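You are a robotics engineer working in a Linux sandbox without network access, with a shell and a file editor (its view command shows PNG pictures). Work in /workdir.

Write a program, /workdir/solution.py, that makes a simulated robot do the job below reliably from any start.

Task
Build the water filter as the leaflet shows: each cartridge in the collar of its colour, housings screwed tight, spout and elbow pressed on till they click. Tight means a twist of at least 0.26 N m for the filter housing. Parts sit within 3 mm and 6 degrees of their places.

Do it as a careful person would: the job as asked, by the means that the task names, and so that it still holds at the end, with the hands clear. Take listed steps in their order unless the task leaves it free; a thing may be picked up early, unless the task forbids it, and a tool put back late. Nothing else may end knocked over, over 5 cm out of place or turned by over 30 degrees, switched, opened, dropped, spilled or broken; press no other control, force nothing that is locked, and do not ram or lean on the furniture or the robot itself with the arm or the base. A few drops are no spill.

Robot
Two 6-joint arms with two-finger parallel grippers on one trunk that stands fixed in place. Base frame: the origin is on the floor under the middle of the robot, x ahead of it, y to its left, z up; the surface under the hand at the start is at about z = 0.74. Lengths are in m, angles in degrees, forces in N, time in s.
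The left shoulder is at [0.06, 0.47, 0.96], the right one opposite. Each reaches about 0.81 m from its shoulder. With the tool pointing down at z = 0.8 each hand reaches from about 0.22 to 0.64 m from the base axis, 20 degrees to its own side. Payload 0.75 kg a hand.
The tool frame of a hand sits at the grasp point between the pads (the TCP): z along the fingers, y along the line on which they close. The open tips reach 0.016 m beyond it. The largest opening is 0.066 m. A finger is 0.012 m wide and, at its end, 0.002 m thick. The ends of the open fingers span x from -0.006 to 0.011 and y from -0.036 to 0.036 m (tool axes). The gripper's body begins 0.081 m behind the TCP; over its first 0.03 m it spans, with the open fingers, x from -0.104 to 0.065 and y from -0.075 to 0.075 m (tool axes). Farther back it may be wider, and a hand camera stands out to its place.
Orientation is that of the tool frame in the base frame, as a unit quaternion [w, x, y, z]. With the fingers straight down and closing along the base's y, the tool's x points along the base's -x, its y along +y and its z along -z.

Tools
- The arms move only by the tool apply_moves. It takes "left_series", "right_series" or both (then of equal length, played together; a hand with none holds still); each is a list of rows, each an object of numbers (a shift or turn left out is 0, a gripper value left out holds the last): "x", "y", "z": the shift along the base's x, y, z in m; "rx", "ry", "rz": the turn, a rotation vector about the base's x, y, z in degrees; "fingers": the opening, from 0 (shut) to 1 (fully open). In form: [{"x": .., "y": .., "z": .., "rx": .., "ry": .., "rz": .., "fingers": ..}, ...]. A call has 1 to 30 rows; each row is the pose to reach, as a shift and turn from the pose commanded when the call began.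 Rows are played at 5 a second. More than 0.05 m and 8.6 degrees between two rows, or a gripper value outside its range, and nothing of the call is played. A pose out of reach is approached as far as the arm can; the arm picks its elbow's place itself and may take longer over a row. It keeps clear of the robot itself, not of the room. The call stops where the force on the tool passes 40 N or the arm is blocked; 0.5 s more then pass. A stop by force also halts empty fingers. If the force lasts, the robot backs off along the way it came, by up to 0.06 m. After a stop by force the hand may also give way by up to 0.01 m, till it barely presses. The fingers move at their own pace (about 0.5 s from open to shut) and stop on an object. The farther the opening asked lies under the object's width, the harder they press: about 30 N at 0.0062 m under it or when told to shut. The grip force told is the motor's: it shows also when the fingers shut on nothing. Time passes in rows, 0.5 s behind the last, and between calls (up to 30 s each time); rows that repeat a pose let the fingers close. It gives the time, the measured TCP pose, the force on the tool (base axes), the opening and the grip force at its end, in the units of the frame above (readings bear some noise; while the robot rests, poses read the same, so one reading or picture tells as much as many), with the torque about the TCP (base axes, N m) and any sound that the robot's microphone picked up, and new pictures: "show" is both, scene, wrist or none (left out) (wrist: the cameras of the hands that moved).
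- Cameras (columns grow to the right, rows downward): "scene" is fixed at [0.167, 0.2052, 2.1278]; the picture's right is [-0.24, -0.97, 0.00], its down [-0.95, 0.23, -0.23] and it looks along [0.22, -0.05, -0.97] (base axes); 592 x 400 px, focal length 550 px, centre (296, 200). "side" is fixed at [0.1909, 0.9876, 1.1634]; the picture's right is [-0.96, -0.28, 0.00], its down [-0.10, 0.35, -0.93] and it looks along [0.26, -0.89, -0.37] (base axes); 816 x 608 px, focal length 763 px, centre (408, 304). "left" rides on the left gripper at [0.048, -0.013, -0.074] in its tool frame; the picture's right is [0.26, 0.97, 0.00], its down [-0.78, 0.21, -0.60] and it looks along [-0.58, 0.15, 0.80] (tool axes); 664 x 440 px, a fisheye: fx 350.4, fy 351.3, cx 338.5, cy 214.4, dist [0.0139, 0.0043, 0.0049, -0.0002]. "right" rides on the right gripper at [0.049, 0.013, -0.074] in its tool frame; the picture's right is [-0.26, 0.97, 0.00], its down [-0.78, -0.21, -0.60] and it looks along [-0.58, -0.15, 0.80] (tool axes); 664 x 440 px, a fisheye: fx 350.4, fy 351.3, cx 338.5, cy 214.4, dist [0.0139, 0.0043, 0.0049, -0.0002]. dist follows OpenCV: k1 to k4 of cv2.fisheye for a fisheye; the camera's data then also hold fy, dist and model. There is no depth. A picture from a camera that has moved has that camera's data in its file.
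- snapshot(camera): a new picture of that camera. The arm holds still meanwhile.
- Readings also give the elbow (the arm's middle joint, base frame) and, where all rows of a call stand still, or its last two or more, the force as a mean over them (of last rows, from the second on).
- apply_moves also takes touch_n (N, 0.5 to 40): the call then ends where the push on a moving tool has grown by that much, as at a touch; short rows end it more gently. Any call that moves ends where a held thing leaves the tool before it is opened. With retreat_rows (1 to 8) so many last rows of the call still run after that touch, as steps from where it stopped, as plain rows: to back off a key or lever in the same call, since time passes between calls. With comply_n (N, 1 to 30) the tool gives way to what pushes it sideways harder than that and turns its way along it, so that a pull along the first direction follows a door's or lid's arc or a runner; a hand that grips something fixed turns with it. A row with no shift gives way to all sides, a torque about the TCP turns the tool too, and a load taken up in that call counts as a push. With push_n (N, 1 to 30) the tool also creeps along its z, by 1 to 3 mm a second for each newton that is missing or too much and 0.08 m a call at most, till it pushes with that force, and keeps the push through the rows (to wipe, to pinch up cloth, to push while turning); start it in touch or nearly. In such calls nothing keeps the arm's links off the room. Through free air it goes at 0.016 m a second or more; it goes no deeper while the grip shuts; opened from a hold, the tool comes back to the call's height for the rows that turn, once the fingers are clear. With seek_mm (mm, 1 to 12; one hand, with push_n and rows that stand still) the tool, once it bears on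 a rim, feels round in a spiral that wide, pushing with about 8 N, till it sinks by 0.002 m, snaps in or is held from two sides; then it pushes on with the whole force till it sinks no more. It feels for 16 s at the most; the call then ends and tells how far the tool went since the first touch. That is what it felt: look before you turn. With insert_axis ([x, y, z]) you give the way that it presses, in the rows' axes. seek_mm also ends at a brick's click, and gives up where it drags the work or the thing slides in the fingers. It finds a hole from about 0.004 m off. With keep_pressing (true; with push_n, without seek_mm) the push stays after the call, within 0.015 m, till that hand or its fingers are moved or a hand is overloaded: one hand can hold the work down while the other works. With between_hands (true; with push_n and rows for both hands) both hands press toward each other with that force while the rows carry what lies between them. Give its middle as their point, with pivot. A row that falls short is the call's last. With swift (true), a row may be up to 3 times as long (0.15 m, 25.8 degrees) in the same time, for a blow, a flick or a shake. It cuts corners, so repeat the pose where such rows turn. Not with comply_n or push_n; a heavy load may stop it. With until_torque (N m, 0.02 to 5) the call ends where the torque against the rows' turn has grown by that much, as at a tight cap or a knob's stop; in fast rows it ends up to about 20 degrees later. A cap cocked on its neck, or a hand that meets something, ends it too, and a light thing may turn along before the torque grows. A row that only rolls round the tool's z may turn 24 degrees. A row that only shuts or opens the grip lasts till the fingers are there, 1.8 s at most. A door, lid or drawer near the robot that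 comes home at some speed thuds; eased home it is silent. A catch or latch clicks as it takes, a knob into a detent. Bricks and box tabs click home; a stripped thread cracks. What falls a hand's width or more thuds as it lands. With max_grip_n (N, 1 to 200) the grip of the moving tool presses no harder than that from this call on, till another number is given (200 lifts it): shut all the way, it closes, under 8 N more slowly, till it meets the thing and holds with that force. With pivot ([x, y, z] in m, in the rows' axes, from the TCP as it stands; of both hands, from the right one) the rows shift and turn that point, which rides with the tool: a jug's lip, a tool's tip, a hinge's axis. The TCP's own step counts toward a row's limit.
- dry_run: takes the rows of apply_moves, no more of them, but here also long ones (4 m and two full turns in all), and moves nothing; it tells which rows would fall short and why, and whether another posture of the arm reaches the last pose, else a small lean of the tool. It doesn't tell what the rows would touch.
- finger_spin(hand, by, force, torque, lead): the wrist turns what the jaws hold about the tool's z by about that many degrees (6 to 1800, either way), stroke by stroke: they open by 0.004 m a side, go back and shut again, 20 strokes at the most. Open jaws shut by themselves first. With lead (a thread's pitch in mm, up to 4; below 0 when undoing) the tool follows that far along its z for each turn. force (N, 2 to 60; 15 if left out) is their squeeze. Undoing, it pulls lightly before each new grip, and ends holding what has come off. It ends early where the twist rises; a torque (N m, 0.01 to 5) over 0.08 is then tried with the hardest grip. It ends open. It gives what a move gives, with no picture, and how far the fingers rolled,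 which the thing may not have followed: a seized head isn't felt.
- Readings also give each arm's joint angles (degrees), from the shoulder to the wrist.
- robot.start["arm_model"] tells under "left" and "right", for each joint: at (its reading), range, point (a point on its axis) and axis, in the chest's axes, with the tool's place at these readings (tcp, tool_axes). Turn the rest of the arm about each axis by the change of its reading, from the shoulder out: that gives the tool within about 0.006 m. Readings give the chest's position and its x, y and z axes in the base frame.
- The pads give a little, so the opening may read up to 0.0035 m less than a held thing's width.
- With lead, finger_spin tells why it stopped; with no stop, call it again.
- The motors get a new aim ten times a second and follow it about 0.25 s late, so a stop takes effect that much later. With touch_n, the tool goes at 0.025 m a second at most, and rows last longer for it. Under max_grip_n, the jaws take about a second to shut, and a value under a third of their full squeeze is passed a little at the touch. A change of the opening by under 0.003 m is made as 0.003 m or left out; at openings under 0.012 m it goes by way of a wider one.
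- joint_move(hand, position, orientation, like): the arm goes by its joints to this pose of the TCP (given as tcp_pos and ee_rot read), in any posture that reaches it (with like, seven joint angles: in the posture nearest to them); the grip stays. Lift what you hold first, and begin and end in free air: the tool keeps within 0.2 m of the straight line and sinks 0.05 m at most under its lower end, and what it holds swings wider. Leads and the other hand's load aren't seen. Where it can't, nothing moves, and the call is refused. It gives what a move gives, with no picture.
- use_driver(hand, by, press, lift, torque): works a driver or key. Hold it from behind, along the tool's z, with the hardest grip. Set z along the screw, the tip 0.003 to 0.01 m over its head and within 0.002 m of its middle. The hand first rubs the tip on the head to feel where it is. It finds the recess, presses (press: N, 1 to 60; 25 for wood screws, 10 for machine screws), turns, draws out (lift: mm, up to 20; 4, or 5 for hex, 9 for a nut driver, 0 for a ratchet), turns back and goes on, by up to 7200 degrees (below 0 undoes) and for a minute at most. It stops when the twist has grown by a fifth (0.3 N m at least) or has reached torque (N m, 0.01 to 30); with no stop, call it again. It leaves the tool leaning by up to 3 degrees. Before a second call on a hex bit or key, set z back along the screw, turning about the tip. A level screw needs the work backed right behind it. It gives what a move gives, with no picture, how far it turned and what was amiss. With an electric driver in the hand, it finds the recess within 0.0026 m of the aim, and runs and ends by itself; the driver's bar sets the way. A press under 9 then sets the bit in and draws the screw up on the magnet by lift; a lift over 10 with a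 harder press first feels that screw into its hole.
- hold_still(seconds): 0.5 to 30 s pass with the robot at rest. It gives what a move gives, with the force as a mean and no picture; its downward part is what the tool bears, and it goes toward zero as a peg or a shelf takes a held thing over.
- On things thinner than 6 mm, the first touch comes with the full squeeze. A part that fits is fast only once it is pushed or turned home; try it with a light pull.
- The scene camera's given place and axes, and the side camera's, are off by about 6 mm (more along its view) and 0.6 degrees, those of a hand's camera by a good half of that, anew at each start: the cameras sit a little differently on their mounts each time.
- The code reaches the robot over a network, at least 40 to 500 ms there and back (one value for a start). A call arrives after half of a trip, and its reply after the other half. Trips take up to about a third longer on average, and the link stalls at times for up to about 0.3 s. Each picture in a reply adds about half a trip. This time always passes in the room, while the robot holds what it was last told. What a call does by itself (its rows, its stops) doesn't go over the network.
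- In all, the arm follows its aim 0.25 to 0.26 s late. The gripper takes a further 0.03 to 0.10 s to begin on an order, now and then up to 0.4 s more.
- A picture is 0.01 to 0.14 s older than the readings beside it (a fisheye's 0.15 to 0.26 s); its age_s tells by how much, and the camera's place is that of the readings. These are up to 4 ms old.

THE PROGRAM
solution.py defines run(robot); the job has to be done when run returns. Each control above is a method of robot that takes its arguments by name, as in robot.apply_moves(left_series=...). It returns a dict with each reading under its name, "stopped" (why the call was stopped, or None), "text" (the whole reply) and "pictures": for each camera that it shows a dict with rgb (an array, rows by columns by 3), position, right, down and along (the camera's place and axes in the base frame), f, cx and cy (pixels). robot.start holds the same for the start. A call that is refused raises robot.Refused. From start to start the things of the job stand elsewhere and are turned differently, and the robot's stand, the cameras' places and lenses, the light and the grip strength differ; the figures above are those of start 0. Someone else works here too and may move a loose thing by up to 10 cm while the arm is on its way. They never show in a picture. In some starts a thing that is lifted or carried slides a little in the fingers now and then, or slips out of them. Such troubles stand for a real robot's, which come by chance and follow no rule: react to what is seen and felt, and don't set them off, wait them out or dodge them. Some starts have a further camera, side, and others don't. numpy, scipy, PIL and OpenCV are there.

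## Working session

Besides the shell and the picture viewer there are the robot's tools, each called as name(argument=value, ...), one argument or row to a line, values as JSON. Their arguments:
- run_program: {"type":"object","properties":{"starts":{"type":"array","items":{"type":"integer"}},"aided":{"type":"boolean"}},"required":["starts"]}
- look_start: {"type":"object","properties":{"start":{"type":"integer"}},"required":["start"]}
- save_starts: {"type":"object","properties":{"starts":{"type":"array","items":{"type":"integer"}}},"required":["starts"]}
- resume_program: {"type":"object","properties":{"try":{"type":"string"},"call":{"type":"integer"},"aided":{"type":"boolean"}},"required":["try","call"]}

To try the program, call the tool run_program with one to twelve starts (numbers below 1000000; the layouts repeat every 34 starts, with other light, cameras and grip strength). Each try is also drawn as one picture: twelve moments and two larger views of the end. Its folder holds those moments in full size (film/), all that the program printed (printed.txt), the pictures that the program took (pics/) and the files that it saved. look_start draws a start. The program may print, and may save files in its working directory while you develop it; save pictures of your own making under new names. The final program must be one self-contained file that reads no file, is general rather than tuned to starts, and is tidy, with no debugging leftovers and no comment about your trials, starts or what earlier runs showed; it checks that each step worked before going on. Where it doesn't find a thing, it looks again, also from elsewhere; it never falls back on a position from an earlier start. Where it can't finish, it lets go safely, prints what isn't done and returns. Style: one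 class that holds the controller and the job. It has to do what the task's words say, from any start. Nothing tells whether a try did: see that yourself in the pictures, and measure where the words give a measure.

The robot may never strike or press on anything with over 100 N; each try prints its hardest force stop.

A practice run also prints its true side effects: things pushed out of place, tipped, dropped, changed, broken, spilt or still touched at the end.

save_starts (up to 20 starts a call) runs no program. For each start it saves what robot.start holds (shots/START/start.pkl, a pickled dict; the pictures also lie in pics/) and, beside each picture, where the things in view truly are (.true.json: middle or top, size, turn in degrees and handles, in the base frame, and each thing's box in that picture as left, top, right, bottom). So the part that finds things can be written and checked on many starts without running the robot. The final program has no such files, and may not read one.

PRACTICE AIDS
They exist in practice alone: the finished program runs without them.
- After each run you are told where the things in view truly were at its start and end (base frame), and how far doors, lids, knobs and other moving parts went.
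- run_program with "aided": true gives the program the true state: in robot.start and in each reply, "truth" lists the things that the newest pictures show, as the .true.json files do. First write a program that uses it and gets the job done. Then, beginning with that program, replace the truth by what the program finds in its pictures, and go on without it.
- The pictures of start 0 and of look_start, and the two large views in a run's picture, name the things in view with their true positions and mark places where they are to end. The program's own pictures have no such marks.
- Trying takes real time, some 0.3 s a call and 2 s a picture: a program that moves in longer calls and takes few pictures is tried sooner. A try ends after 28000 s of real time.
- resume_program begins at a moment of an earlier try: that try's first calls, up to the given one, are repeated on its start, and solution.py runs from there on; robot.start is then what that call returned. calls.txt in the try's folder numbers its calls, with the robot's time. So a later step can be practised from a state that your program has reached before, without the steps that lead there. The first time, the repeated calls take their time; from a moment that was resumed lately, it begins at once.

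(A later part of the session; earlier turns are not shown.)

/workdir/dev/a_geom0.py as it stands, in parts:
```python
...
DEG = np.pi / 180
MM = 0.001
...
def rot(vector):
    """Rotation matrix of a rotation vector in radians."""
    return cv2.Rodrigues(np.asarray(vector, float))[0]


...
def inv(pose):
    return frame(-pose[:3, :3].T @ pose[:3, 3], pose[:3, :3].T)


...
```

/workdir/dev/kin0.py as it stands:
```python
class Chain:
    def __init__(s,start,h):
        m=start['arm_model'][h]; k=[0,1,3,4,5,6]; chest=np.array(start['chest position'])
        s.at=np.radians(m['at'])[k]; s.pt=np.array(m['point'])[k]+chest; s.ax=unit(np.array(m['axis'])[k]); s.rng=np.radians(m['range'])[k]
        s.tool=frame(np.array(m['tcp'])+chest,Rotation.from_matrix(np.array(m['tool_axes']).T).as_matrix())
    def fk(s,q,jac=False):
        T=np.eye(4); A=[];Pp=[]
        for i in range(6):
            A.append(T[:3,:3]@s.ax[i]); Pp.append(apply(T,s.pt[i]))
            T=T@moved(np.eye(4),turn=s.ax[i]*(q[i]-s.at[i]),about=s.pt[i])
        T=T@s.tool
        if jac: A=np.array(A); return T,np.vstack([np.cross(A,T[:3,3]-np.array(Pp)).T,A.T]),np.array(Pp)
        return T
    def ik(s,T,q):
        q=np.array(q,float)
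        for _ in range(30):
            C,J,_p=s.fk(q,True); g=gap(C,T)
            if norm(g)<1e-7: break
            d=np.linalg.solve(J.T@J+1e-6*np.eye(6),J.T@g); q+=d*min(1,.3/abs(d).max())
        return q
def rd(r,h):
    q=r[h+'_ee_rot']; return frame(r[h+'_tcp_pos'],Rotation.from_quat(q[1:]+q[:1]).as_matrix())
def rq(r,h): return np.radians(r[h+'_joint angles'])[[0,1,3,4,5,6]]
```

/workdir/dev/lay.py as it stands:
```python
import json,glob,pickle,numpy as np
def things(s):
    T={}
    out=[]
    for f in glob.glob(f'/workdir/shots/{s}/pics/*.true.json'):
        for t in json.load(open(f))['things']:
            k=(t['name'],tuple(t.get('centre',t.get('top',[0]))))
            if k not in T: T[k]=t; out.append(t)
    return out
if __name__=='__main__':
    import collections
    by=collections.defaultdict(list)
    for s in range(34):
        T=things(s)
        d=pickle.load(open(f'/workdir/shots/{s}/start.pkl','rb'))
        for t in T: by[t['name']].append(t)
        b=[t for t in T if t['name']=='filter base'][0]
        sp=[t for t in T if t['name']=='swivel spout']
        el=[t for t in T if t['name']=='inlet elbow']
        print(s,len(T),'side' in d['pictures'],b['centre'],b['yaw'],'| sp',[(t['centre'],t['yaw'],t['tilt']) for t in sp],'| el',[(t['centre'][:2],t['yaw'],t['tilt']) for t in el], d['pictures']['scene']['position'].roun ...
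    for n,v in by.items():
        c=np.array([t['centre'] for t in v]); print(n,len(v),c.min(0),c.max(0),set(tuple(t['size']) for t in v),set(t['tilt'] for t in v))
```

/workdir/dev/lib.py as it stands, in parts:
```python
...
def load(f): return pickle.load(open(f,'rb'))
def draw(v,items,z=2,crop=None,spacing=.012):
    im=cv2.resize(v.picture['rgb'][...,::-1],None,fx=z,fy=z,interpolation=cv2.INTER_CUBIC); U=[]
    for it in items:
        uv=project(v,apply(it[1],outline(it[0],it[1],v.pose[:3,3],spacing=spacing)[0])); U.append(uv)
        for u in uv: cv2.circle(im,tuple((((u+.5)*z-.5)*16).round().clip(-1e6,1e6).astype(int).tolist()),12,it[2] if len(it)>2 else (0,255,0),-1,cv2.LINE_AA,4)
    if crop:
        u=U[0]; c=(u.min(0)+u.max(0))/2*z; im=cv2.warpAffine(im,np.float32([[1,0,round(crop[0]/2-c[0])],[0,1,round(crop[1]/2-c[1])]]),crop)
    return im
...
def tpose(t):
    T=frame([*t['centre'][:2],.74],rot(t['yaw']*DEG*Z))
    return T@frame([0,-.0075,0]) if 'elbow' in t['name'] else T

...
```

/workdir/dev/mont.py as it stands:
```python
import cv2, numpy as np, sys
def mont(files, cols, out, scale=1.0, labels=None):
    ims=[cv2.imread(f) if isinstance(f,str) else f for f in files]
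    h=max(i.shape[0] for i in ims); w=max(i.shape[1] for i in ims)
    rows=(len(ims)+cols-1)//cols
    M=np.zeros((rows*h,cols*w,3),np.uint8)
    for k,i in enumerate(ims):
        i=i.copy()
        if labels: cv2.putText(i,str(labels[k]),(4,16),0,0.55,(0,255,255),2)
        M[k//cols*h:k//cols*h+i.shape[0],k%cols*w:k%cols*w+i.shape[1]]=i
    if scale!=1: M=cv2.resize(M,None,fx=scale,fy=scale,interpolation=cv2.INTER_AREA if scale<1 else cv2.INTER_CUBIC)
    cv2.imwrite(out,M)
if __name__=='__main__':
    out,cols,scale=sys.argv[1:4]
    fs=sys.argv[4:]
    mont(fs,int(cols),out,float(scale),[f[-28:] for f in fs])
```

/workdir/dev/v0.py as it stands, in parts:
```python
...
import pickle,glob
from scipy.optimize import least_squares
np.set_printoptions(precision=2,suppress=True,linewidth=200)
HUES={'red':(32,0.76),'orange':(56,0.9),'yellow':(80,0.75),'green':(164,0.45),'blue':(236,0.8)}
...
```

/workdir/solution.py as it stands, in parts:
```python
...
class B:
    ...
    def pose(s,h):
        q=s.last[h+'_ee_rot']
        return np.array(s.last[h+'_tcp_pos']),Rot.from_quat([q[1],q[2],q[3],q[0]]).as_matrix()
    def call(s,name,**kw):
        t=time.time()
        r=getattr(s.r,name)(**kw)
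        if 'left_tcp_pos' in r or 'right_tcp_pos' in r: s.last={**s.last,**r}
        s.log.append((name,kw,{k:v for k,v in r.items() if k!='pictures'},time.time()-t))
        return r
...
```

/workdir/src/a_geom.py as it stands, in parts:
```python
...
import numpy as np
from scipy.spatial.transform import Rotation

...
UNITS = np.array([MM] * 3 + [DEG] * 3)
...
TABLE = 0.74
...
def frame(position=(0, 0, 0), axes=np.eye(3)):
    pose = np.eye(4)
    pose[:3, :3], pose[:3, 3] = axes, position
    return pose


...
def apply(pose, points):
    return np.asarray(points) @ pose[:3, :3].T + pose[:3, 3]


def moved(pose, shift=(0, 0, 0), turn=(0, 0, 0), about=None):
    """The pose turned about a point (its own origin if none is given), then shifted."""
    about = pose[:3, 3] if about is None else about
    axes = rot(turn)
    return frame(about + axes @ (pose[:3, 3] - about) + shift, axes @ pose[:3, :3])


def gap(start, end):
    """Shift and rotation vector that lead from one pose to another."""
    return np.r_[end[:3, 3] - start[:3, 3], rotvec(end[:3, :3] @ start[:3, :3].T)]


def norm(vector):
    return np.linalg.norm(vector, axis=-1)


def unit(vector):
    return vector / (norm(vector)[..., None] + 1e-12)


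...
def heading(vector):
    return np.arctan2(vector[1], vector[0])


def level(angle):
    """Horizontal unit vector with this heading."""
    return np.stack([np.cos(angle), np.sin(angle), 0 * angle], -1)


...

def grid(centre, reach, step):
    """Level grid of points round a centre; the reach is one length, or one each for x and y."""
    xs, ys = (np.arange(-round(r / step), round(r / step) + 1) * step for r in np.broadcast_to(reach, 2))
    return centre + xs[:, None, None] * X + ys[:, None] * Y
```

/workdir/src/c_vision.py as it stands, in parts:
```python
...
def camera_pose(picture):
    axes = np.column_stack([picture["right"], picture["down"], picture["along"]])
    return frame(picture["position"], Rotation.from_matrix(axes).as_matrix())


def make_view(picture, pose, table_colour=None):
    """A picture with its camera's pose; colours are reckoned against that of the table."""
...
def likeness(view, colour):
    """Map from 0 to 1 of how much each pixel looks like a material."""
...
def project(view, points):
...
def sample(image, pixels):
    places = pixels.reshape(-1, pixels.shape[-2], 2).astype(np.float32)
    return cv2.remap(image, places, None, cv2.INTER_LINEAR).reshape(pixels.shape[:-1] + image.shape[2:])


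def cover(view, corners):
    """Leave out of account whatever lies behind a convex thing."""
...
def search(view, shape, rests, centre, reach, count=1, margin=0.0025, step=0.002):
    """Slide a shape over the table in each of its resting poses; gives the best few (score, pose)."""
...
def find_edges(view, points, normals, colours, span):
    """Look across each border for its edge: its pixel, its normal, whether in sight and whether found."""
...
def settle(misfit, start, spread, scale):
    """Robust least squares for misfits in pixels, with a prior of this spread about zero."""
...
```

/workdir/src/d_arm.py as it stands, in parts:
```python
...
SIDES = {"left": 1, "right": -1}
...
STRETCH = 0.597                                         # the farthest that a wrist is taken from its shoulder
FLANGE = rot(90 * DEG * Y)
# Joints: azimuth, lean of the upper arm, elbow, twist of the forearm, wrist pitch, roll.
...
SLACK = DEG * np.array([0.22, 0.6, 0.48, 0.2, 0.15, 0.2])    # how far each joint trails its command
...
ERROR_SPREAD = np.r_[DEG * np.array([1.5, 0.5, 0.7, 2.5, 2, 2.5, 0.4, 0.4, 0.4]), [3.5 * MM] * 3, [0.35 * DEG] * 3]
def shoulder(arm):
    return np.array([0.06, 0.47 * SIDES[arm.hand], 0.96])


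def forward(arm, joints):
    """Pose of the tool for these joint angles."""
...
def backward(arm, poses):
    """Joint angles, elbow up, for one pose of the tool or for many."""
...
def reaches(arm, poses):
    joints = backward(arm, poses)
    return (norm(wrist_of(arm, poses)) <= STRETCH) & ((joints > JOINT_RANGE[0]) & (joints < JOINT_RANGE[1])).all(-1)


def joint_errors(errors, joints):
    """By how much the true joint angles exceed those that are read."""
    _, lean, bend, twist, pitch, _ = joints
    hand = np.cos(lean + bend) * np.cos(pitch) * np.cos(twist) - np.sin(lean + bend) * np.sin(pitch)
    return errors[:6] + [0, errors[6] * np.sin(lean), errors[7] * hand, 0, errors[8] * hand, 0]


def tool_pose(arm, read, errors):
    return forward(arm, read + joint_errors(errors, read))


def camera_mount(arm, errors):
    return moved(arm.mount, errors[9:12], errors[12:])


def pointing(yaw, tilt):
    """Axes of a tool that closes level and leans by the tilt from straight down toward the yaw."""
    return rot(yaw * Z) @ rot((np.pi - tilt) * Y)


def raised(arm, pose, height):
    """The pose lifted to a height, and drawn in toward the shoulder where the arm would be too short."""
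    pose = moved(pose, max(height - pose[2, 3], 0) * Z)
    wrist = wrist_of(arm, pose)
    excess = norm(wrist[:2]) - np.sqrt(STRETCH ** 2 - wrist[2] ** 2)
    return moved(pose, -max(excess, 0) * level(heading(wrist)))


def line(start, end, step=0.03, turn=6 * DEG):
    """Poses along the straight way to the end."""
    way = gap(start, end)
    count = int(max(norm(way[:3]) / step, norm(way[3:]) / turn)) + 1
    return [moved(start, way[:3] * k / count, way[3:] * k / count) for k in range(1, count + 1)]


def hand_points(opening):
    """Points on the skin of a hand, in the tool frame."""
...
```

View /workdir/dev/a.png

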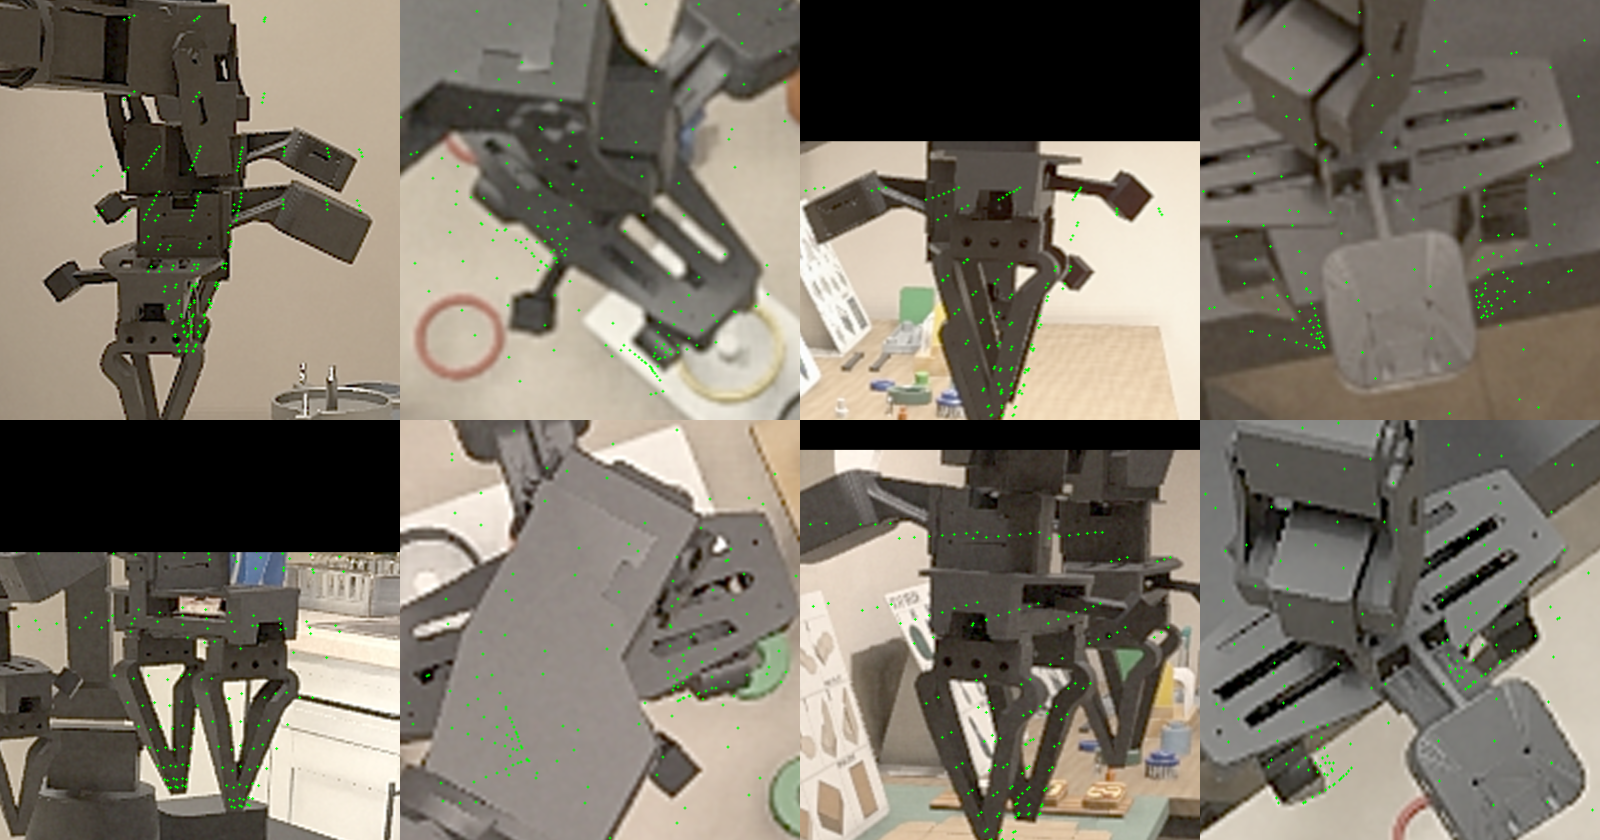

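```bash
cd /workdir && cat > dev/t14.py <<'EOF'
exec(open('/workdir/dev/lib.py').read()); exec(open('/workdir/dev/kin0.py').read())
ims=[]
for d in('runs/005_start2/','runs/005_start7/','runs/005_start10/'):
  st=load(d+'start.pkl'); W=tpose([t for t in st['truth'] if t['name']=='filter base'][0])
  for h in SIDES:
    tc=None; o=[]
    for f in sorted(glob.glob(d+f'v*_{h}_.pkl'))[::2]:
        c=load(f); v=make_view(c,camera_pose(c),tc); tc=v.table_colour; tl=rd(c['state'],h)
        for sg in(1,-1):
            for p in FINGER_PIECES: cover(v,apply(tl,(p+Y*.033)*[1,sg,1]))
        t0=time.time()
        (sc,P),=search(v,BASE,[frame(axes=rot(a*DEG*Z)@W[:3,:3]) for a in(-6,-3,0,3,6)],W[:3,3],.06); t1=time.time()
        P2,su=fit([v],BASE,P,[10,10,10,4,4,4],spans=(12,8,4,2.5))
        o.append('%.2f/%.2f'%(sc,su))
        if su<.6: ims.append(draw(v,[(BASE,P2)],1))
    print(d[9:],h,*o,round(t1-t0,2),round(time.time()-t1,2))
if ims: mont(ims[:6],3,'dev/a.png',.8)
EOF
python3 dev/t14.py
```

```text
start2/ left 0.93/0.98 0.85/0.99 0.74/0.91 0.59/0.96 0.83/0.98 0.80/0.98 0.72/0.97 0.57/0.92 0.58/0.92 0.55/0.97 0.75/0.99 0.22 0.07
start2/ right 0.73/0.96 0.65/0.97 0.63/0.97 0.46/0.91 0.49/0.96 0.73/0.96 0.78/0.96 0.81/0.99 0.68/0.95 0.61/0.94 0.87/0.99 0.22 0.06
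start7/ left 0.91/0.97 0.86/0.98 0.87/0.90 0.76/0.93 0.80/0.96 0.80/0.98 0.65/0.92 0.55/0.88 0.59/0.91 0.51/0.90 0.75/0.99 0.2 0.06
start7/ right 0.58/0.95 0.76/0.95 0.79/0.95 0.55/0.93 0.66/0.94 0.83/0.95 0.84/0.96 0.93/1.00 0.64/0.97 0.72/1.00 0.87/1.00 0.21 0.06
start10/ left 0.86/0.97 0.74/0.97 0.74/0.95 0.41/0.91 0.86/0.95 0.71/0.98 0.54/0.94 0.45/0.90 0.46/0.92 0.52/0.92 0.47/0.97 0.21 0.05
start10/ right 0.38/0.96 0.40/0.97 0.83/0.95 0.74/0.96 0.36/0.98 0.85/0.95 0.41/0.97 0.78/1.00 0.59/1.00 0.54/1.00 0.81/0.98 0.23 0.05
```

```bash
cd /workdir && cat >> src/c_vision.py <<'EOF'


def find_fingers(picture, mount, opening, table_colour):
    """Where the tool's origin lies in the frame of its own camera, told from the edges of the fingers."""
    view = make_view(picture, mount, table_colour)
    edges = np.vstack([(FINGER_EDGES + Y * opening / 2) * [1, side, 1] for side in (1, -1)])
    points = np.vstack([np.linspace(start, end, 20) for start, end in edges])
    tangents = np.repeat((edges[:, 1] - edges[:, 0]) * np.sign(edges[:, :1, 1]), 20, 0)
    normals = unit(np.cross(tangents, points - mount[:3, 3]))
    shifts = MM * np.array(list(itertools.product(range(-12, 13), repeat=3)))[:, None]
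    dark = cv2.GaussianBlur(likeness(view, "black"), (0, 0), 3)
    inner, outer = (sample(dark, project(view, points + off * normals + shifts)).sum(1) for off in (-MM, MM))
    shift = shifts[(inner - outer).argmax(), 0]
    for span in (8, 4, 2.5):
        pixels, across, _, good = find_edges(view, points + shift, normals, np.repeat("black", len(points)), span)
        if good.sum() > 30:
            shift = settle(lambda change: ((project(view, points + change) - pixels) * across).sum(1)[good],
                           shift, np.full(3, 4 * MM), span / 4)
    return apply(inv(mount), shift)
EOF
cat > dev/t15.py <<'EOF'
exec(open('/workdir/dev/lib.py').read()); exec(open('/workdir/dev/kin0.py').read())
for d in('runs/005_start2/','runs/005_start7/','runs/005_start10/'):
  for h in SIDES:
    tc=None; o=[]
    for f in sorted(glob.glob(d+f'v*_{h}_.pkl'))[::2]+sorted(glob.glob(d+f'v*_{h}_fin.pkl'))[:3]:
        c=load(f); tc=make_view(c,camera_pose(c),tc).table_colour; M=inv(rd(c['state'],h))@camera_pose(c); t0=time.time()
        o.append(-apply(M,find_fingers(c,M,c['state'][h+'_grip_width'],tc))/MM)
    o=np.array(o); print(d[9:],h,np.median(o[:-3],0),o[:-3].std(0),o[-3:].tolist().__len__(),*o[-3:],round(time.time()-t0,2))
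EOF
python3 dev/t15.py
```

```text
start2/ left [ 3.39  1.73 -1.28] [0.78 0.62 0.2 ] 3 [ 2.85  2.48 -1.46] [ 3.29  2.68 -1.38] [ 3.44  2.5  -2.04] 0.38
start2/ right [-0.48  0.79  5.88] [0.95 1.   0.24] 3 [-1.52  1.39  5.13] [-1.44  1.06  4.84] [-1.35  1.1   4.6 ] 0.32
start7/ left [-0.5   0.2  -4.72] [0.46 0.47 0.39] 3 [-0.05  0.53 -5.  ] [ 0.09  0.65 -4.35] [ 0.31  0.38 -4.84] 0.46
start7/ right [ 3.24  0.78 -4.37] [0.69 0.7  0.25] 3 [ 3.47  1.4  -4.82] [ 3.52  1.42 -5.17] [ 3.53  1.49 -5.32] 0.42
start10/ left [ 9.02 -0.13 -6.44] [0.63 0.58 0.24] 3 [ 8.88  0.68 -6.38] [ 8.66  0.75 -6.43] [ 8.74  0.72 -6.44] 0.39
start10/ right [ 1.95  1.3  -2.49] [0.96 1.06 0.28] 3 [ 0.73  1.87 -3.14] [ 0.82  1.87 -3.2 ] [ 0.98  1.85 -3.1 ] 0.41
```

```bash
cd /workdir && sed -i 's/o.append(-apply(M,find_fingers(\(.*\)))\/MM)/M0=M if not o else M0; o.append(-apply(M0,find_fingers(\1))\/MM)/' dev/t15.py && echo "    if d[-2]=='0' and h=='right': print(o)" >> dev/t15.py && python3 dev/t15.py
```

```text
start2/ left [ 3.39  2.95 -1.05] [0.02 0.02 0.03] 3 [ 3.38  2.97 -1.03] [ 3.49  2.89 -1.24] [ 3.73  2.84 -1.6 ] 0.61
start2/ right [-1.95  0.78  5.4 ] [0.02 0.01 0.05] 3 [-1.97  0.79  5.45] [-1.8   0.81  5.2 ] [-1.7   0.87  5.04] 0.39
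start7/ left [ 0.54  0.54 -4.45] [0.07 0.06 0.24] 3 [ 0.54  0.43 -4.82] [ 0.61  0.53 -4.54] [ 0.81  0.45 -4.97] 0.45
start7/ right [ 2.54  1.09 -4.59] [0.03 0.02 0.06] 3 [ 2.54  1.08 -4.46] [ 2.67  1.08 -4.85] [ 2.76  1.11 -4.92] 0.53
start10/ left [ 9.23  0.66 -6.38] [0.08 0.03 0.07] 3 [ 9.22  0.65 -6.41] [ 9.34  0.63 -6.56] [ 9.39  0.64 -6.57] 0.52
start10/ right [ 0.38  1.34 -2.94] [0.03 0.02 0.07] 3 [ 0.38  1.31 -2.9 ] [ 0.42  1.31 -3.01] [ 0.49  1.31 -3.06] 0.43
[[ 0.4   1.3  -2.99]
 [ 0.45  1.34 -3.14]
 [ 0.37  1.37 -2.91]
 [ 0.36  1.36 -2.91]
 [ 0.4   1.32 -3.07]
 [ 0.36  1.33 -2.94]
 [ 0.38  1.32 -2.94]
 [ 0.36  1.34 -2.94]
 [ 0.38  1.35 -2.94]
 [ 0.4   1.35 -2.96]
 [ 0.38  1.35 -2.99]
 [ 0.38  1.31 -2.9 ]
 [ 0.42  1.31 -3.01]
 [ 0.49  1.31 -3.06]]
```

```bash
cd /workdir && cat > src/e_ctrl.py <<'EOF'


# ---------------------------------------------------------------- controller and job

class FilterBuilder:
    """Drives the two arms and builds the water filter with them."""

    def __init__(self, robot):
        self.robot = robot
        self.arms = [SimpleNamespace(hand=hand, errors=np.zeros(15), slack=np.zeros(6), table_colour=None,
                                     sights=[], tips=[], load=None, grip=None) for hand in SIDES]
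        self.note(robot.start)
        for arm in self.arms:
            arm.mount = inv(arm.pose) @ camera_pose(robot.start["pictures"][arm.hand])
        self.base, self.parts = None, []

    # ------------------------------------------------------------ moving

    def note(self, reply):
        for arm in self.arms:
            axes = Rotation.from_quat(np.roll(reply[arm.hand + "_ee_rot"], -1)).as_matrix()
            arm.read = backward(arm, frame(reply[arm.hand + "_tcp_pos"], axes))
            arm.pose = tool_pose(arm, arm.read, arm.errors)
            arm.opening = reply[arm.hand + "_grip_width"]
        return reply

    def send(self, arm, rows, **options):
        return self.note(self.robot.apply_moves(**{arm.hand + "_series": rows}, **options))

    def play(self, arm, poses, rest=0, opening=None, **options):
        """Take the true tool through these poses, allowing for the arm's errors and the slack of its joints."""
        joints, commands = arm.read, [forward(arm, arm.read + arm.slack)]
        for true in backward(arm, np.array(poses)):
            wanted = true - joint_errors(arm.errors, true - joint_errors(arm.errors, true))
            turning = abs(wanted - joints) > 0.06 * DEG
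            arm.slack = np.where(turning, SLACK * np.sign(wanted - joints), arm.slack)
            joints = np.where(turning, wanted, joints)
            commands += line(commands[-1], forward(arm, wanted + arm.slack), 0.048, 8.4 * DEG)
        ways = [gap(commands[0], pose) / [1, 1, 1, DEG, DEG, DEG] for pose in commands[1:] + commands[-1:] * rest]
        grip = {} if opening is None else {"fingers": min(opening / WIDEST, 1.0)}
        for first in range(0, len(ways), 30):
            origin = commands[min(first, len(commands) - 1)]
            ways = [gap(origin, pose) / [1, 1, 1, DEG, DEG, DEG] for pose in commands[1:] + commands[-1:] * rest]
            rows = [dict(zip(("x", "y", "z", "rx", "ry", "rz"), way.tolist()), **grip) for way in ways[first:first + 30]]
            reply = self.send(arm, rows, **options)
            if reply["stopped"]:
                break
        return reply

    def go(self, arm, goal, step=0.02, within=MM, tries=4):
        """Move straight to a pose through free air and correct until the readings agree with it."""
        for _ in range(tries):
            miss = gap(arm.pose, goal)
            if norm(miss[:3]) < within and norm(miss[3:]) < within / 0.1:
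                break
            self.play(arm, line(arm.pose, goal, step), rest=1)

    def travel(self, arm, goal, opening=None):
        """Go up, across above everything on the table, and down to the goal."""
        points = hand_points(WIDEST)
        if arm.load:
            points = np.vstack([points, apply(arm.grip, skin(arm.load.shape))])
        tops = [apply(part.pose, skin(part.shape))[:, 2].max() for part in self.parts if part is not arm.load]
        floor = max(tops + [TABLE + 0.12]) + 0.025

        def clear(pose):
            return raised(arm, pose, floor - (points @ pose[2, :3]).min())

        start, end = backward(arm, clear(arm.pose)), backward(arm, clear(goal))
        count = int(max(abs(end - start) / DEG / [3.5, 4, 6, 7, 7, 7])) + 2
        rise, fall = ([raised(arm, pose, z) for z in np.arange(pose[2, 3], clear(pose)[2, 3], 0.03)]
                      for pose in (arm.pose, goal))
        across = [clear(forward(arm, joints)) for joints in np.linspace(start, end, count)]
        return self.play(arm, rise[1:] + across + fall[::-1], rest=1, opening=opening)

    def park(self, arm):
        yaw = SIDES[arm.hand] * 50 * DEG
        spot = frame(shoulder(arm) + 0.3 * level(yaw) + 0.12 * Z, pointing(yaw, 0))
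        if norm(gap(arm.pose, spot)[:3]) > 0.04:
            self.travel(arm, spot)

    def set_fingers(self, arm, opening, squeeze=200):
        return self.send(arm, [{"fingers": min(opening / WIDEST, 1.0)}], max_grip_n=squeeze)

    # ------------------------------------------------------------ looking

    def look(self, arm):
        """A view from a hand's camera, with the fingers left out."""
        picture = self.robot.snapshot(camera=arm.hand)["pictures"][arm.hand]
        arm.read = backward(arm, camera_pose(picture) @ inv(arm.mount))
        arm.pose = tool_pose(arm, arm.read, arm.errors)
        view = make_view(picture, arm.pose @ camera_mount(arm, arm.errors), arm.table_colour)
        arm.table_colour = view.table_colour
        for side, piece in itertools.product((1, -1), FINGER_PIECES):
            cover(view, apply(arm.pose, (piece + Y * arm.opening / 2) * [1, side, 1]))
        return view

    def viewpoint(self, arm, target, away, roll=0.0, aside=0.0, tilts=range(10, 70, 5)):
        """A pose from which the hand's camera sees the target clear of the fingers."""
        yaw = heading(target - shoulder(arm)) + aside
        for extra, tilt in itertools.product((0, 0.05, 0.1, 0.2), tilts):
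            axes = pointing(yaw, tilt * DEG) @ rot(roll * Z)
            eye = target - (away + extra) * axes @ unit(arm.mount[:3, 2] + 0.7 * Z)
            pose = frame(eye - axes @ arm.mount[:3, 3], axes)
            if reaches(arm, pose) and apply(pose, hand_points(WIDEST))[:, 2].min() > TABLE + 0.15:
                return pose
        return None

    def calibrate(self):
        """Learn each arm's errors from how the base looks to its camera in several postures."""
        for arm in self.arms:
            for roll, aside, least in ((0, 0, 5), (70, 30, 30), (130, -20, 15), (0, 25, 25), (-70, -30, 35),
                                       (-130, 20, 25)):
                pose = self.viewpoint(arm, self.base[:3, 3], 0.27, roll * DEG, aside * DEG, range(least, 70, 5))
                if pose is None:
                    continue
                self.travel(arm, pose)
                view = self.look(arm)
                rests = [frame(axes=rot(yaw * DEG * Z) @ self.base[:3, :3]) for yaw in (-6, -3, 0, 3, 6)]
                (_, pose), = search(view, BASE, rests, self.base[:3, 3], 0.06)
                pose, support = fit([view], BASE, pose, [10, 10, 10, 4, 4, 4], spans=(12, 8, 4, 2.5))
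                if support > 0.6:
                    arm.sights.append((arm.read, inv(pose) @ view.pose))
                    if len(arm.tips) < 3:
                        arm.tips.append(find_fingers(view.picture, arm.mount, arm.opening, arm.table_colour))
                    self.solve_errors()
            self.park(arm)

    def solve_errors(self):
        def misfit(state):
            base, terms = moved(self.base, [*state[30:32] * 0.01, 0], state[32] * DEG * Z), [state]
            for arm, errors in zip(self.arms, state[:30].reshape(2, 15) * ERROR_SPREAD):
                mount = camera_mount(arm, errors)
                terms += [gap(tool_pose(arm, read, errors) @ mount, base @ eye) / UNITS / np.repeat([0.6, 0.15], 3)
                          for read, eye in arm.sights]
                if arm.tips:
                    terms += [apply(mount, np.median(arm.tips, 0)) / (0.4 * MM)] * 4
            return np.concatenate(terms)

        start = np.concatenate([arm.errors / ERROR_SPREAD for arm in self.arms] + [np.zeros(3)])
        state = least_squares(misfit, start, loss="soft_l1", ftol=1e-5).x
        self.base = moved(self.base, [*state[30:32] * 0.01, 0], state[32] * DEG * Z)
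        for arm, errors in zip(self.arms, state[:30].reshape(2, 15) * ERROR_SPREAD):
            arm.errors, arm.pose = errors, tool_pose(arm, arm.read, errors)
EOF
python3 - <<'EOF'
import re
p='/workdir/src/a_geom.py'; s=open(p).read()
s=s.replace("from scipy.spatial","from scipy.optimize import least_squares\nfrom scipy.spatial")
s=s.replace('''def grid(''','''def skin(shape):
    """Points round the ends of a shape's pieces."""
    circle = level(np.arange(12) * 30 * DEG)
    return np.vstack([apply(piece.pose, piece.radius * circle + z * Z) for piece in shape for z in (0, piece.length)])


def grid(''')
open(p,'w').write(s)
p='/workdir/src/d_arm.py'; s=open(p).read()
s=s.replace('FLANGE = ','WIDEST = 0.066\nFLANGE = ',1); open(p,'w').write(s)
EOF
cat > dev/proxy.py <<'EOF'


import pickle, time, os
np.set_printoptions(precision=1,suppress=True,linewidth=200)
LOGF=open('log.txt','w')
def L(*a): print(*a,file=LOGF,flush=True)
class Proxy:
    def __init__(s,r): s.r=r; s.start=r.start; s.Refused=r.Refused; s.n=0; s.truth=r.start.get('truth'); s.last=r.start; s.t0=time.time(); s.job=None
    def __getattr__(s,name):
        def f(**kw):
            s.n+=1; t=time.time(); r=getattr(s.r,name)(**kw); dt=time.time()-t
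            if r.get('truth') and r.get('pictures'): s.truth=r['truth']
            if name=='snapshot': L(f'  [{s.n}] snap',kw['camera'],'%.1fs'%dt); return r
            s.last=r; h=kw.get('hand') or ('left' if 'left_series' in kw else 'right')
            extra=[l for l in r['text'].split('\n') if not l.startswith(('clock','left_','right_','chest','left joints','right joints'))]
            L(f'  [{s.n}]',name[:6],h[0],len(kw.get(h+'_series',[])),{k:v for k,v in kw.items() if 'series' not in k} or '','t%.0f'%r['clock'],'%.1fs'%dt,np.array(r[h+'_tcp_pos'])*1e3,'F',r[h+'_contact_force'],'Mz',r[h+'_moment'][2],'w%.1f/%.0f'%(r[h+'_grip_width']*1e3,r[h+'_grip_force']),r['stopped'] or '',*extra)
            return r
        return f
class Dev(FilterBuilder):
    def look(s,arm):
        v=super().look(arm)
        pickle.dump(dict(picture=v.picture,pose=v.pose,table_colour=v.table_colour,tool=arm.pose,opening=arm.opening,truth=s.robot.truth,base=s.base,hand=arm.hand,grip=arm.grip),open(f'v{s.robot.n:03d}.pkl','wb')); return v
    def dump(s):
        pickle.dump({k:v for k,v in s.__dict__.items() if k!='robot'},open(f'state{s.robot.n:03d}.pkl','wb')); L('STATE',s.robot.n)
    def true(s,name,near=None):
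        T=[t for t in s.robot.truth or [] if name in t['name']]
        return min(T,key=lambda t:0 if near is None else norm(np.array(t['centre'])-near[:3,3]),default=None)
def tpose(t):
    T=frame([*t['centre'][:2],t['centre'][2]-t['size'][2]/2],rot(t['yaw']*DEG*Z))
    return T@frame([0,-.0075,0]) if 'elbow' in t['name'] else T
EOF
cat > dev/x1.py <<'EOF'
def run(robot):
    j=Dev(Proxy(robot)); W=tpose(j.true('filter base')); W[2,3]=TABLE; j.base=moved(W,[.004,-.005,0],DEG*Z)
    j.all=robot.start['truth']
    j.park(j.arms[1]); j.calibrate(); j.dump()
    L('base err',gap(W,j.base)/UNITS)
    for a in j.arms:
        L(a.hand,(a.errors[:9]/DEG).round(2).tolist(),a.errors[9:]/UNITS)
        for read,eye in a.sights: L('  ',read/DEG,(gap(tool_pose(a,read,a.errors)@camera_mount(a,a.errors),j.base@eye)/UNITS).round(2).tolist())
    print(time.time()-j.robot.t0, os.getcwd(), os.path.exists('/workdir/runs'))
EOF
cat > dev/b.sh <<'EOF'
#!/bin/bash
cd /workdir; cat src/*.py dev/proxy.py "$@" > solution.py; python3 -m py_compile solution.py
EOF
chmod +x dev/b.sh; dev/b.sh dev/x1.py
```

```text
(no output)
```

run_program(
  starts=[2],
  aided=true,
)

```text
start 2: the program ran to its end; ended at 122 s after 34 calls; force stops 0; side effects: none; picture: runs/006_start2/film.png
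truly, at the start (base frame, m): filter base middle [0.459, 0.104, 0.763], turned -88.0 degrees; housing seal middle [0.341, 0.406, 0.743], turned -105.0 degrees; sediment cartridge middle [0.568, 0.318, 0.795], turned 88.0 degrees; centring ring middle [0.343, 0.137, 0.746], turned -102.0 degrees; housing seal middle [0.324, 0.237, 0.743], turned -84.0 degrees; carbon cartridge middle [0.551, 0.399, 0.795], turned -113.0 degrees; centring ring middle [0.329, -0.042, 0.746], turned 153.0 degrees; housing seal middle [0.289, 0.325, 0.743], turned -88.0 degrees; resin cartridge middle [0.436, 0.317, 0.795], turned -106.0 degrees; centring ring middle [0.384, -0.214, 0.746], turned -116.0 degrees; filter housing middle [0.576, 0.214, 0.798], turned -114.0 degrees; filter housing middle [0.619, 0.019, 0.798], turned -121.0 degrees; filter housing middle [0.571, -0.21, 0.798], turned 109.0 degrees; inlet elbow middle [0.355, 0.314, 0.755], turned -53.0 degrees; swivel spout middle [0.381, -0.178, 0.752], turned 77.0 degrees; knurled clamp nut middle [0.393, -0.285, 0.753], turned -90.0 degrees
truly, at the end (base frame, m): filter base middle [0.459, 0.104, 0.763], turned -88.0 degrees; housing seal middle [0.341, 0.406, 0.743], turned -105.0 degrees; sediment cartridge middle [0.568, 0.318, 0.795], turned 88.0 degrees; centring ring middle [0.343, 0.137, 0.746], turned -102.0 degrees; housing seal middle [0.324, 0.237, 0.743], turned -84.0 degrees; carbon cartridge middle [0.551, 0.399, 0.795], turned -113.0 degrees; centring ring middle [0.329, -0.042, 0.746], turned 153.0 degrees; housing seal middle [0.289, 0.325, 0.743], turned -88.0 degrees; resin cartridge middle [0.436, 0.317, 0.795], turned -106.0 degrees; centring ring middle [0.384, -0.214, 0.746], turned -116.0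 degrees; filter housing middle [0.576, 0.214, 0.798], turned -114.0 degrees; filter housing middle [0.619, 0.019, 0.798], turned -121.0 degrees; filter housing middle [0.571, -0.21, 0.798], turned 109.0 degrees; inlet elbow middle [0.355, 0.314, 0.755], turned -53.0 degrees; swivel spout middle [0.381, -0.178, 0.752], turned 77.0 degrees; tall thumb nut middle [0.328, 0.567, 0.775], turned -90.0 degrees
163.74440693855286 /workdir/runs/006_start2 True
```

```bash
cd /workdir && cat runs/006_start2/log.txt | cut -c1-170; tail -3 runs/006_start2/calls.txt | cut -c1-200
```

```text
  [1] apply_ r 28  t6 6.6s [ 253.3 -697.3 1082.4] F [6.6, -5.8, 3.6] Mz -0.07 w65.9/0 
  [2] apply_ l 10  t9 3.4s [406.7 134.3 909.4] F [0.5, -1.0, 4.0] Mz 0.08 w65.9/0 
  [3] snap left 2.2s
  [4] apply_ l 11  t14 4.2s [304.1 212.1 956.1] F [4.3, -5.3, -0.1] Mz 0.19 w65.9/0 
  [5] snap left 2.7s
  [6] apply_ l 24  t21 6.5s [484.1 145.7 907.9] F [-9.4, 5.1, -0.3] Mz 0.07 w65.9/0 
  [7] snap left 3.2s
  [8] apply_ l 30  t30 8.7s [326.  132.9 920. ] F [5.4, -7.0, -1.1] Mz -0.01 w65.9/0 
  [9] apply_ l 4  t32 2.9s [310. 136. 920.] F [5.6, -7.3, -0.4] Mz -0.02 w65.9/0 
  [10] snap left 2.2s
  [11] apply_ l 12  t37 4.3s [325.9 229.4 957.9] F [4.4, -4.9, 0.1] Mz 0.09 w65.9/0 
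  [12] snap left 2.7s
  [13] apply_ l 30  t45 7.8s [345.2 184.9 928. ] F [-4.6, 6.1, -0.7] Mz 0.1 w65.9/0 
  [14] apply_ l 20  t50 5.8s [349.7 105.7 942.7] F [-2.9, 7.3, 0.3] Mz 0.1 w65.9/0 
  [15] snap left 2.4s
  [16] apply_ l 30  t58 8.6s [ 461.1  461.8 1004.2] F [0.7, -0.2, -4.6] Mz -0.13 w65.9/0 
  [17] apply_ l 30  t64 6.7s [ 289.1  684.8 1070.9] F [0.7, 0.3, -4.5] Mz -0.13 w65.9/0 
  [18] apply_ l 6  t67 2.2s [ 253.1  697.6 1084.2] F [-0.3, 0.0, -3.7] Mz -0.05 w65.9/0 
  [19] apply_ r 30  t74 7.3s [433.9 -26.4 956.6] F [-9.7, -11.6, -2.5] Mz 0.06 w65.9/0 
  [20] apply_ r 3  t75 2.2s [384.4  27.  939.3] F [-11.5, -17.4, -4.2] Mz 0.02 w65.9/0 
  [21] snap right 2.2s
  [22] apply_ r 9  t80 3.5s [387.4 -13.8 930.1] F [9.6, 9.9, -1.5] Mz 0.15 w65.9/0 
  [23] snap right 2.5s
  [24] apply_ r 22  t87 6.4s [387.7  96.1 958.5] F [-7.2, -15.9, -2.3] Mz 0.13 w65.9/0 
  [25] snap right 2.7s
  [26] apply_ r 30  t95 8.7s [415.7 -42.  919. ] F [11.3, 11.7, -0.7] Mz -0.03 w65.9/0 
  [27] apply_ r 2  t97 1.8s [415.9 -47.3 918. ] F [10.3, 10.6, -0.7] Mz -0.02 w65.9/0 
  [28] snap right 2.2s
  [29] apply_ r 10  t101 3.9s [316.8 -49.4 935.6] F [4.3, 9.7, -0.9] Mz -0.01 w65.9/0 
  [30] snap right 2.9s
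  [31] apply_ r 30  t109 7.4s [400.7 -65.2 920.7] F [-7.2, -6.7, 0.2] Mz 0.13 w65.9/0 
  [32] apply_ r 20  t114 6.0s [493.3 -79.2 955.8] F [-9.8, -6.7, -0.9] Mz 0.0 w65.9/0 
  [33] snap right 2.5s
  [34] apply_ r 26  t121 8.0s [ 256.4 -692.9 1090.4] F [6.4, -6.6, 3.6] Mz -0.12 w65.9/0 
STATE 34
base err [ 0.5 -0.7  0.   0.   0.  -0.2]
left [0.47, -0.0, -0.28, -1.17, 0.19, -1.12, 0.24, 0.15, 0.06] [ 3.4  1.7 -0.9 -0.4 -0.4 -0. ]
   [-43.8  37.1 -18.5  -0.9  67.2  -0.8] [0.14, -0.09, 0.11, -0.08, 0.03, -0.06]
   [-57.8   1.9  25.   29.2  44.6  10.6] [-0.94, 0.43, -1.91, -0.07, -0.21, 0.01]
   [-35.2  42.9 -27.3  -7.2  64.2 161.8] [1.35, 0.44, -0.07, 0.02, 0.14, -0.1]
   [-61.3  18.8  10.2  23.6  47.5 -55.4] [0.75, -1.04, -0.04, -0.02, 0.03, 0.04]
   [-29.7   0.6  28.  -36.7  40.3  -1.3] [-0.55, -0.4, 0.1, 0.01, 0.03, -0.16]
   [-62.   19.7  10.7  44.6  36.7 161.9] [-0.25, 0.14, -0.14, -0.11, -0.4, 0.02]
right [0.72, 0.03, -0.21, -1.66, -0.66, -3.31, 0.12, 0.03, -0.03] [-1.2  1.4  5.5 -0.1 -0.1 -0.1]
   [ 57.   59.  -62.6  -0.1  84.4   1.1] [-0.14, -0.29, -0.05, 0.04, -0.06, -0.03]
   [ 48.2  39.5 -21.7  22.9  50.4  27.6] [-0.83, 0.09, -0.49, -0.04, -0.1, 0.05]
   [ 64.3  65.9 -75.7 -15.   77.3 163.3] [0.08, 1.0, 0.09, 0.04, 0.06, -0.02]
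   [ 44.7  42.3 -26.2  17.7  58.4 -37. ] [0.27, -0.24, -0.04, -0.05, 0.04, 0.02]
   [ 67.7  26.4  -0.  -34.1  42.9  -2.5] [0.12, -0.04, 0.84, -0.04, 0.15, -0.05]
   [ 31.8  39.5 -20.4  44.7  47.3 167.5] [0.18, 0.02, -0.05, 0.07, -0.05, -0.03]
32 114.0 s apply_moves
33 114.5 s snapshot
34 121.3 s apply_moves
```

```bash
cd /workdir && cat > dev/xb.py <<'EOF'
def restore(robot,f):
    j=Dev.__new__(Dev); j.__dict__.update(pickle.load(open('/workdir/runs/'+f,'rb'))); j.robot=Proxy(robot)
    if 'left_tcp_pos' in robot.start: j.note(robot.start)
    return j
PAD=np.array([.004,0,.009])
def grasp(P,z,yaw,tilt,low=.001):
    A=pointing(yaw,tilt*DEG); T=frame(P[:3,3]+z*Z-A@PAD,A)
    return moved(T,max(0,P[2,3]+low-apply(T,FINGER_PIECES[0])[:,2].min())*Z)
def tr(j,name,P):
    t=j.true(name,P); L('   truth',t and (t['name'],t['centre'],t['yaw'],t['tilt'],t['size'])); return t
def xpick(j,a,name,shape,near,z,dyaw,tilt,squeeze=200,opening=.066):
    P=tpose(min([t for t in j.all if name in t['name']],key=lambda t:norm(np.array(t['centre'][:2])-near)))
    yaw=heading(P[:3,3]-shoulder(a))+dyaw*DEG
    j.travel(a,grasp(P,z,yaw,tilt)@frame(-.05*Z),opening); v=j.look(a)
    (sc,Q),=search(v,shape,[frame(axes=P[:3,:3])],np.r_[P[:2,3],TABLE],.03); Q,su=fit([v],shape,Q,[3,3,1.5,.3,.3,5])
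    L(name,'found',sc,su,gap(P,Q)/UNITS); G=grasp(Q,z,yaw,tilt); j.go(a,G); L('miss',gap(G,a.pose)/UNITS)
    j.set_fingers(a,0,squeeze); a.load=SimpleNamespace(shape=shape,pose=Q,name=name); a.grip=inv(a.pose)@Q
def xhand(j,a):
    v=j.look(a); Q,su=fit([v],a.load.shape,a.pose@a.grip,[3,3,3,4,4,4],about=a.pose[:3,3],spans=(16,8,4,2.5)); L('inhand',su,gap(a.grip,inv(a.pose)@Q)/UNITS,'at',Q[:3,3]/MM,Q[:2,2]/DEG); a.grip=inv(a.pose)@Q; tr(j,a.load.name,Q)
    B,su=fit([v],BASE,j.base,[2,2,2,.3,.3,.3],others=[(a.load.shape,Q)]); L('base',su,gap(j.base,B)/UNITS); tr(j,'filter base',B)
    return B if su>.5 else j.base
def over(a,B,x,z,dyaw):
    p=apply(B,[x,0,z]); yaw=heading(p-shoulder(a))+dyaw*DEG; T=inv(a.grip)
    return frame(p,rot((yaw+np.pi/2-heading(T[:3,1]))*Z))@T
def leave(j,a,w=.066):
    j.set_fingers(a,w); n=a.load.name; a.load=None; P=a.pose; j.play(a,line(a.pose,a.pose@frame(-.05*Z)),rest=1); j.look(a); tr(j,n,P)
EOF
cat > dev/x2.py <<'EOF'
def run(robot):
    j=restore(robot,'006_start2/state034.pkl'); a=j.arms[0]
    for near,x,sq,tilt in(([.341,.406],-.082,3,0),([.324,.237],0,8,10)):
        xpick(j,a,'seal',SEAL,near,.003,0,tilt,sq); xhand(j,a)
        j.travel(a,over(a,j.base,x,.06,0)); B=xhand(j,a)
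        j.go(a,over(a,B,x,.0385,0)); xhand(j,a); leave(j,a)
    j.dump()
    xpick(j,a,'sediment',CARTRIDGES['yellow'],[.5,.3],.09,0,10)
    j.travel(a,over(a,j.base,-.082,.06,0)); B=xhand(j,a); j.go(a,over(a,B,-.082,.048,0)); j.dump()
    j.play(a,line(a.pose,over(a,B,-.082,.024,0),.004),rest=2); xhand(j,a); leave(j,a); j.dump()
EOF
dev/b.sh dev/xb.py dev/x2.py
```

```text
(no output)
```

resume_program(
  try="006_start2",
  call=34,
  aided=true,
)

```text
start 2: the program ran to its end; ended at 215 s after 50 calls; force stops 0; side effects: none; picture: runs/007_start2/film.png
truly, at the start (base frame, m): filter base middle [0.459, 0.104, 0.763], turned -88.0 degrees; housing seal middle [0.341, 0.406, 0.743], turned -105.0 degrees; sediment cartridge middle [0.568, 0.318, 0.795], turned 88.0 degrees; centring ring middle [0.343, 0.137, 0.746], turned -102.0 degrees; housing seal middle [0.324, 0.237, 0.743], turned -84.0 degrees; carbon cartridge middle [0.551, 0.399, 0.795], turned -113.0 degrees; centring ring middle [0.329, -0.042, 0.746], turned 153.0 degrees; housing seal middle [0.289, 0.325, 0.743], turned -88.0 degrees; resin cartridge middle [0.436, 0.317, 0.795], turned -106.0 degrees; centring ring middle [0.384, -0.214, 0.746], turned -116.0 degrees; filter housing middle [0.576, 0.214, 0.798], turned -114.0 degrees; filter housing middle [0.619, 0.019, 0.798], turned -121.0 degrees; filter housing middle [0.571, -0.21, 0.798], turned 109.0 degrees; inlet elbow middle [0.355, 0.314, 0.755], turned -53.0 degrees; swivel spout middle [0.381, -0.178, 0.752], turned 77.0 degrees; knurled clamp nut middle [0.393, -0.285, 0.753], turned -90.0 degrees
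truly, at the end (base frame, m): filter base middle [0.459, 0.104, 0.763], turned -88.0 degrees; housing seal middle [0.455, 0.186, 0.769], turned -127.0 degrees; sediment cartridge middle [0.456, 0.186, 0.821], turned 69.0 degrees; centring ring middle [0.343, 0.137, 0.746], turned -102.0 degrees; housing seal middle [0.458, 0.103, 0.769], turned -86.0 degrees; carbon cartridge middle [0.551, 0.399, 0.795], turned -113.0 degrees; centring ring middle [0.329, -0.042, 0.746], turned 153.0 degrees; housing seal middle [0.289, 0.325, 0.743], turned -88.0 degrees; resin cartridge middle [0.436, 0.317, 0.795], turned -106.0 degrees; centring ring middle [0.384, -0.214, 0.746], turned -116.0 degrees; filter housing middle [0.576, 0.214, 0.798], turned -114.0 degrees; filter housing middle [0.619, 0.019, 0.798], turned -121.0 degrees; filter housing middle [0.571, -0.21, 0.798], turned 109.0 degrees; inlet elbow middle [0.355, 0.314, 0.755], turned -53.0 degrees; swivel spout middle [0.381, -0.178, 0.752], turned 77.0 degrees; spout holder middle [0.448, -0.118, 0.751], turned -90.0 degrees
```

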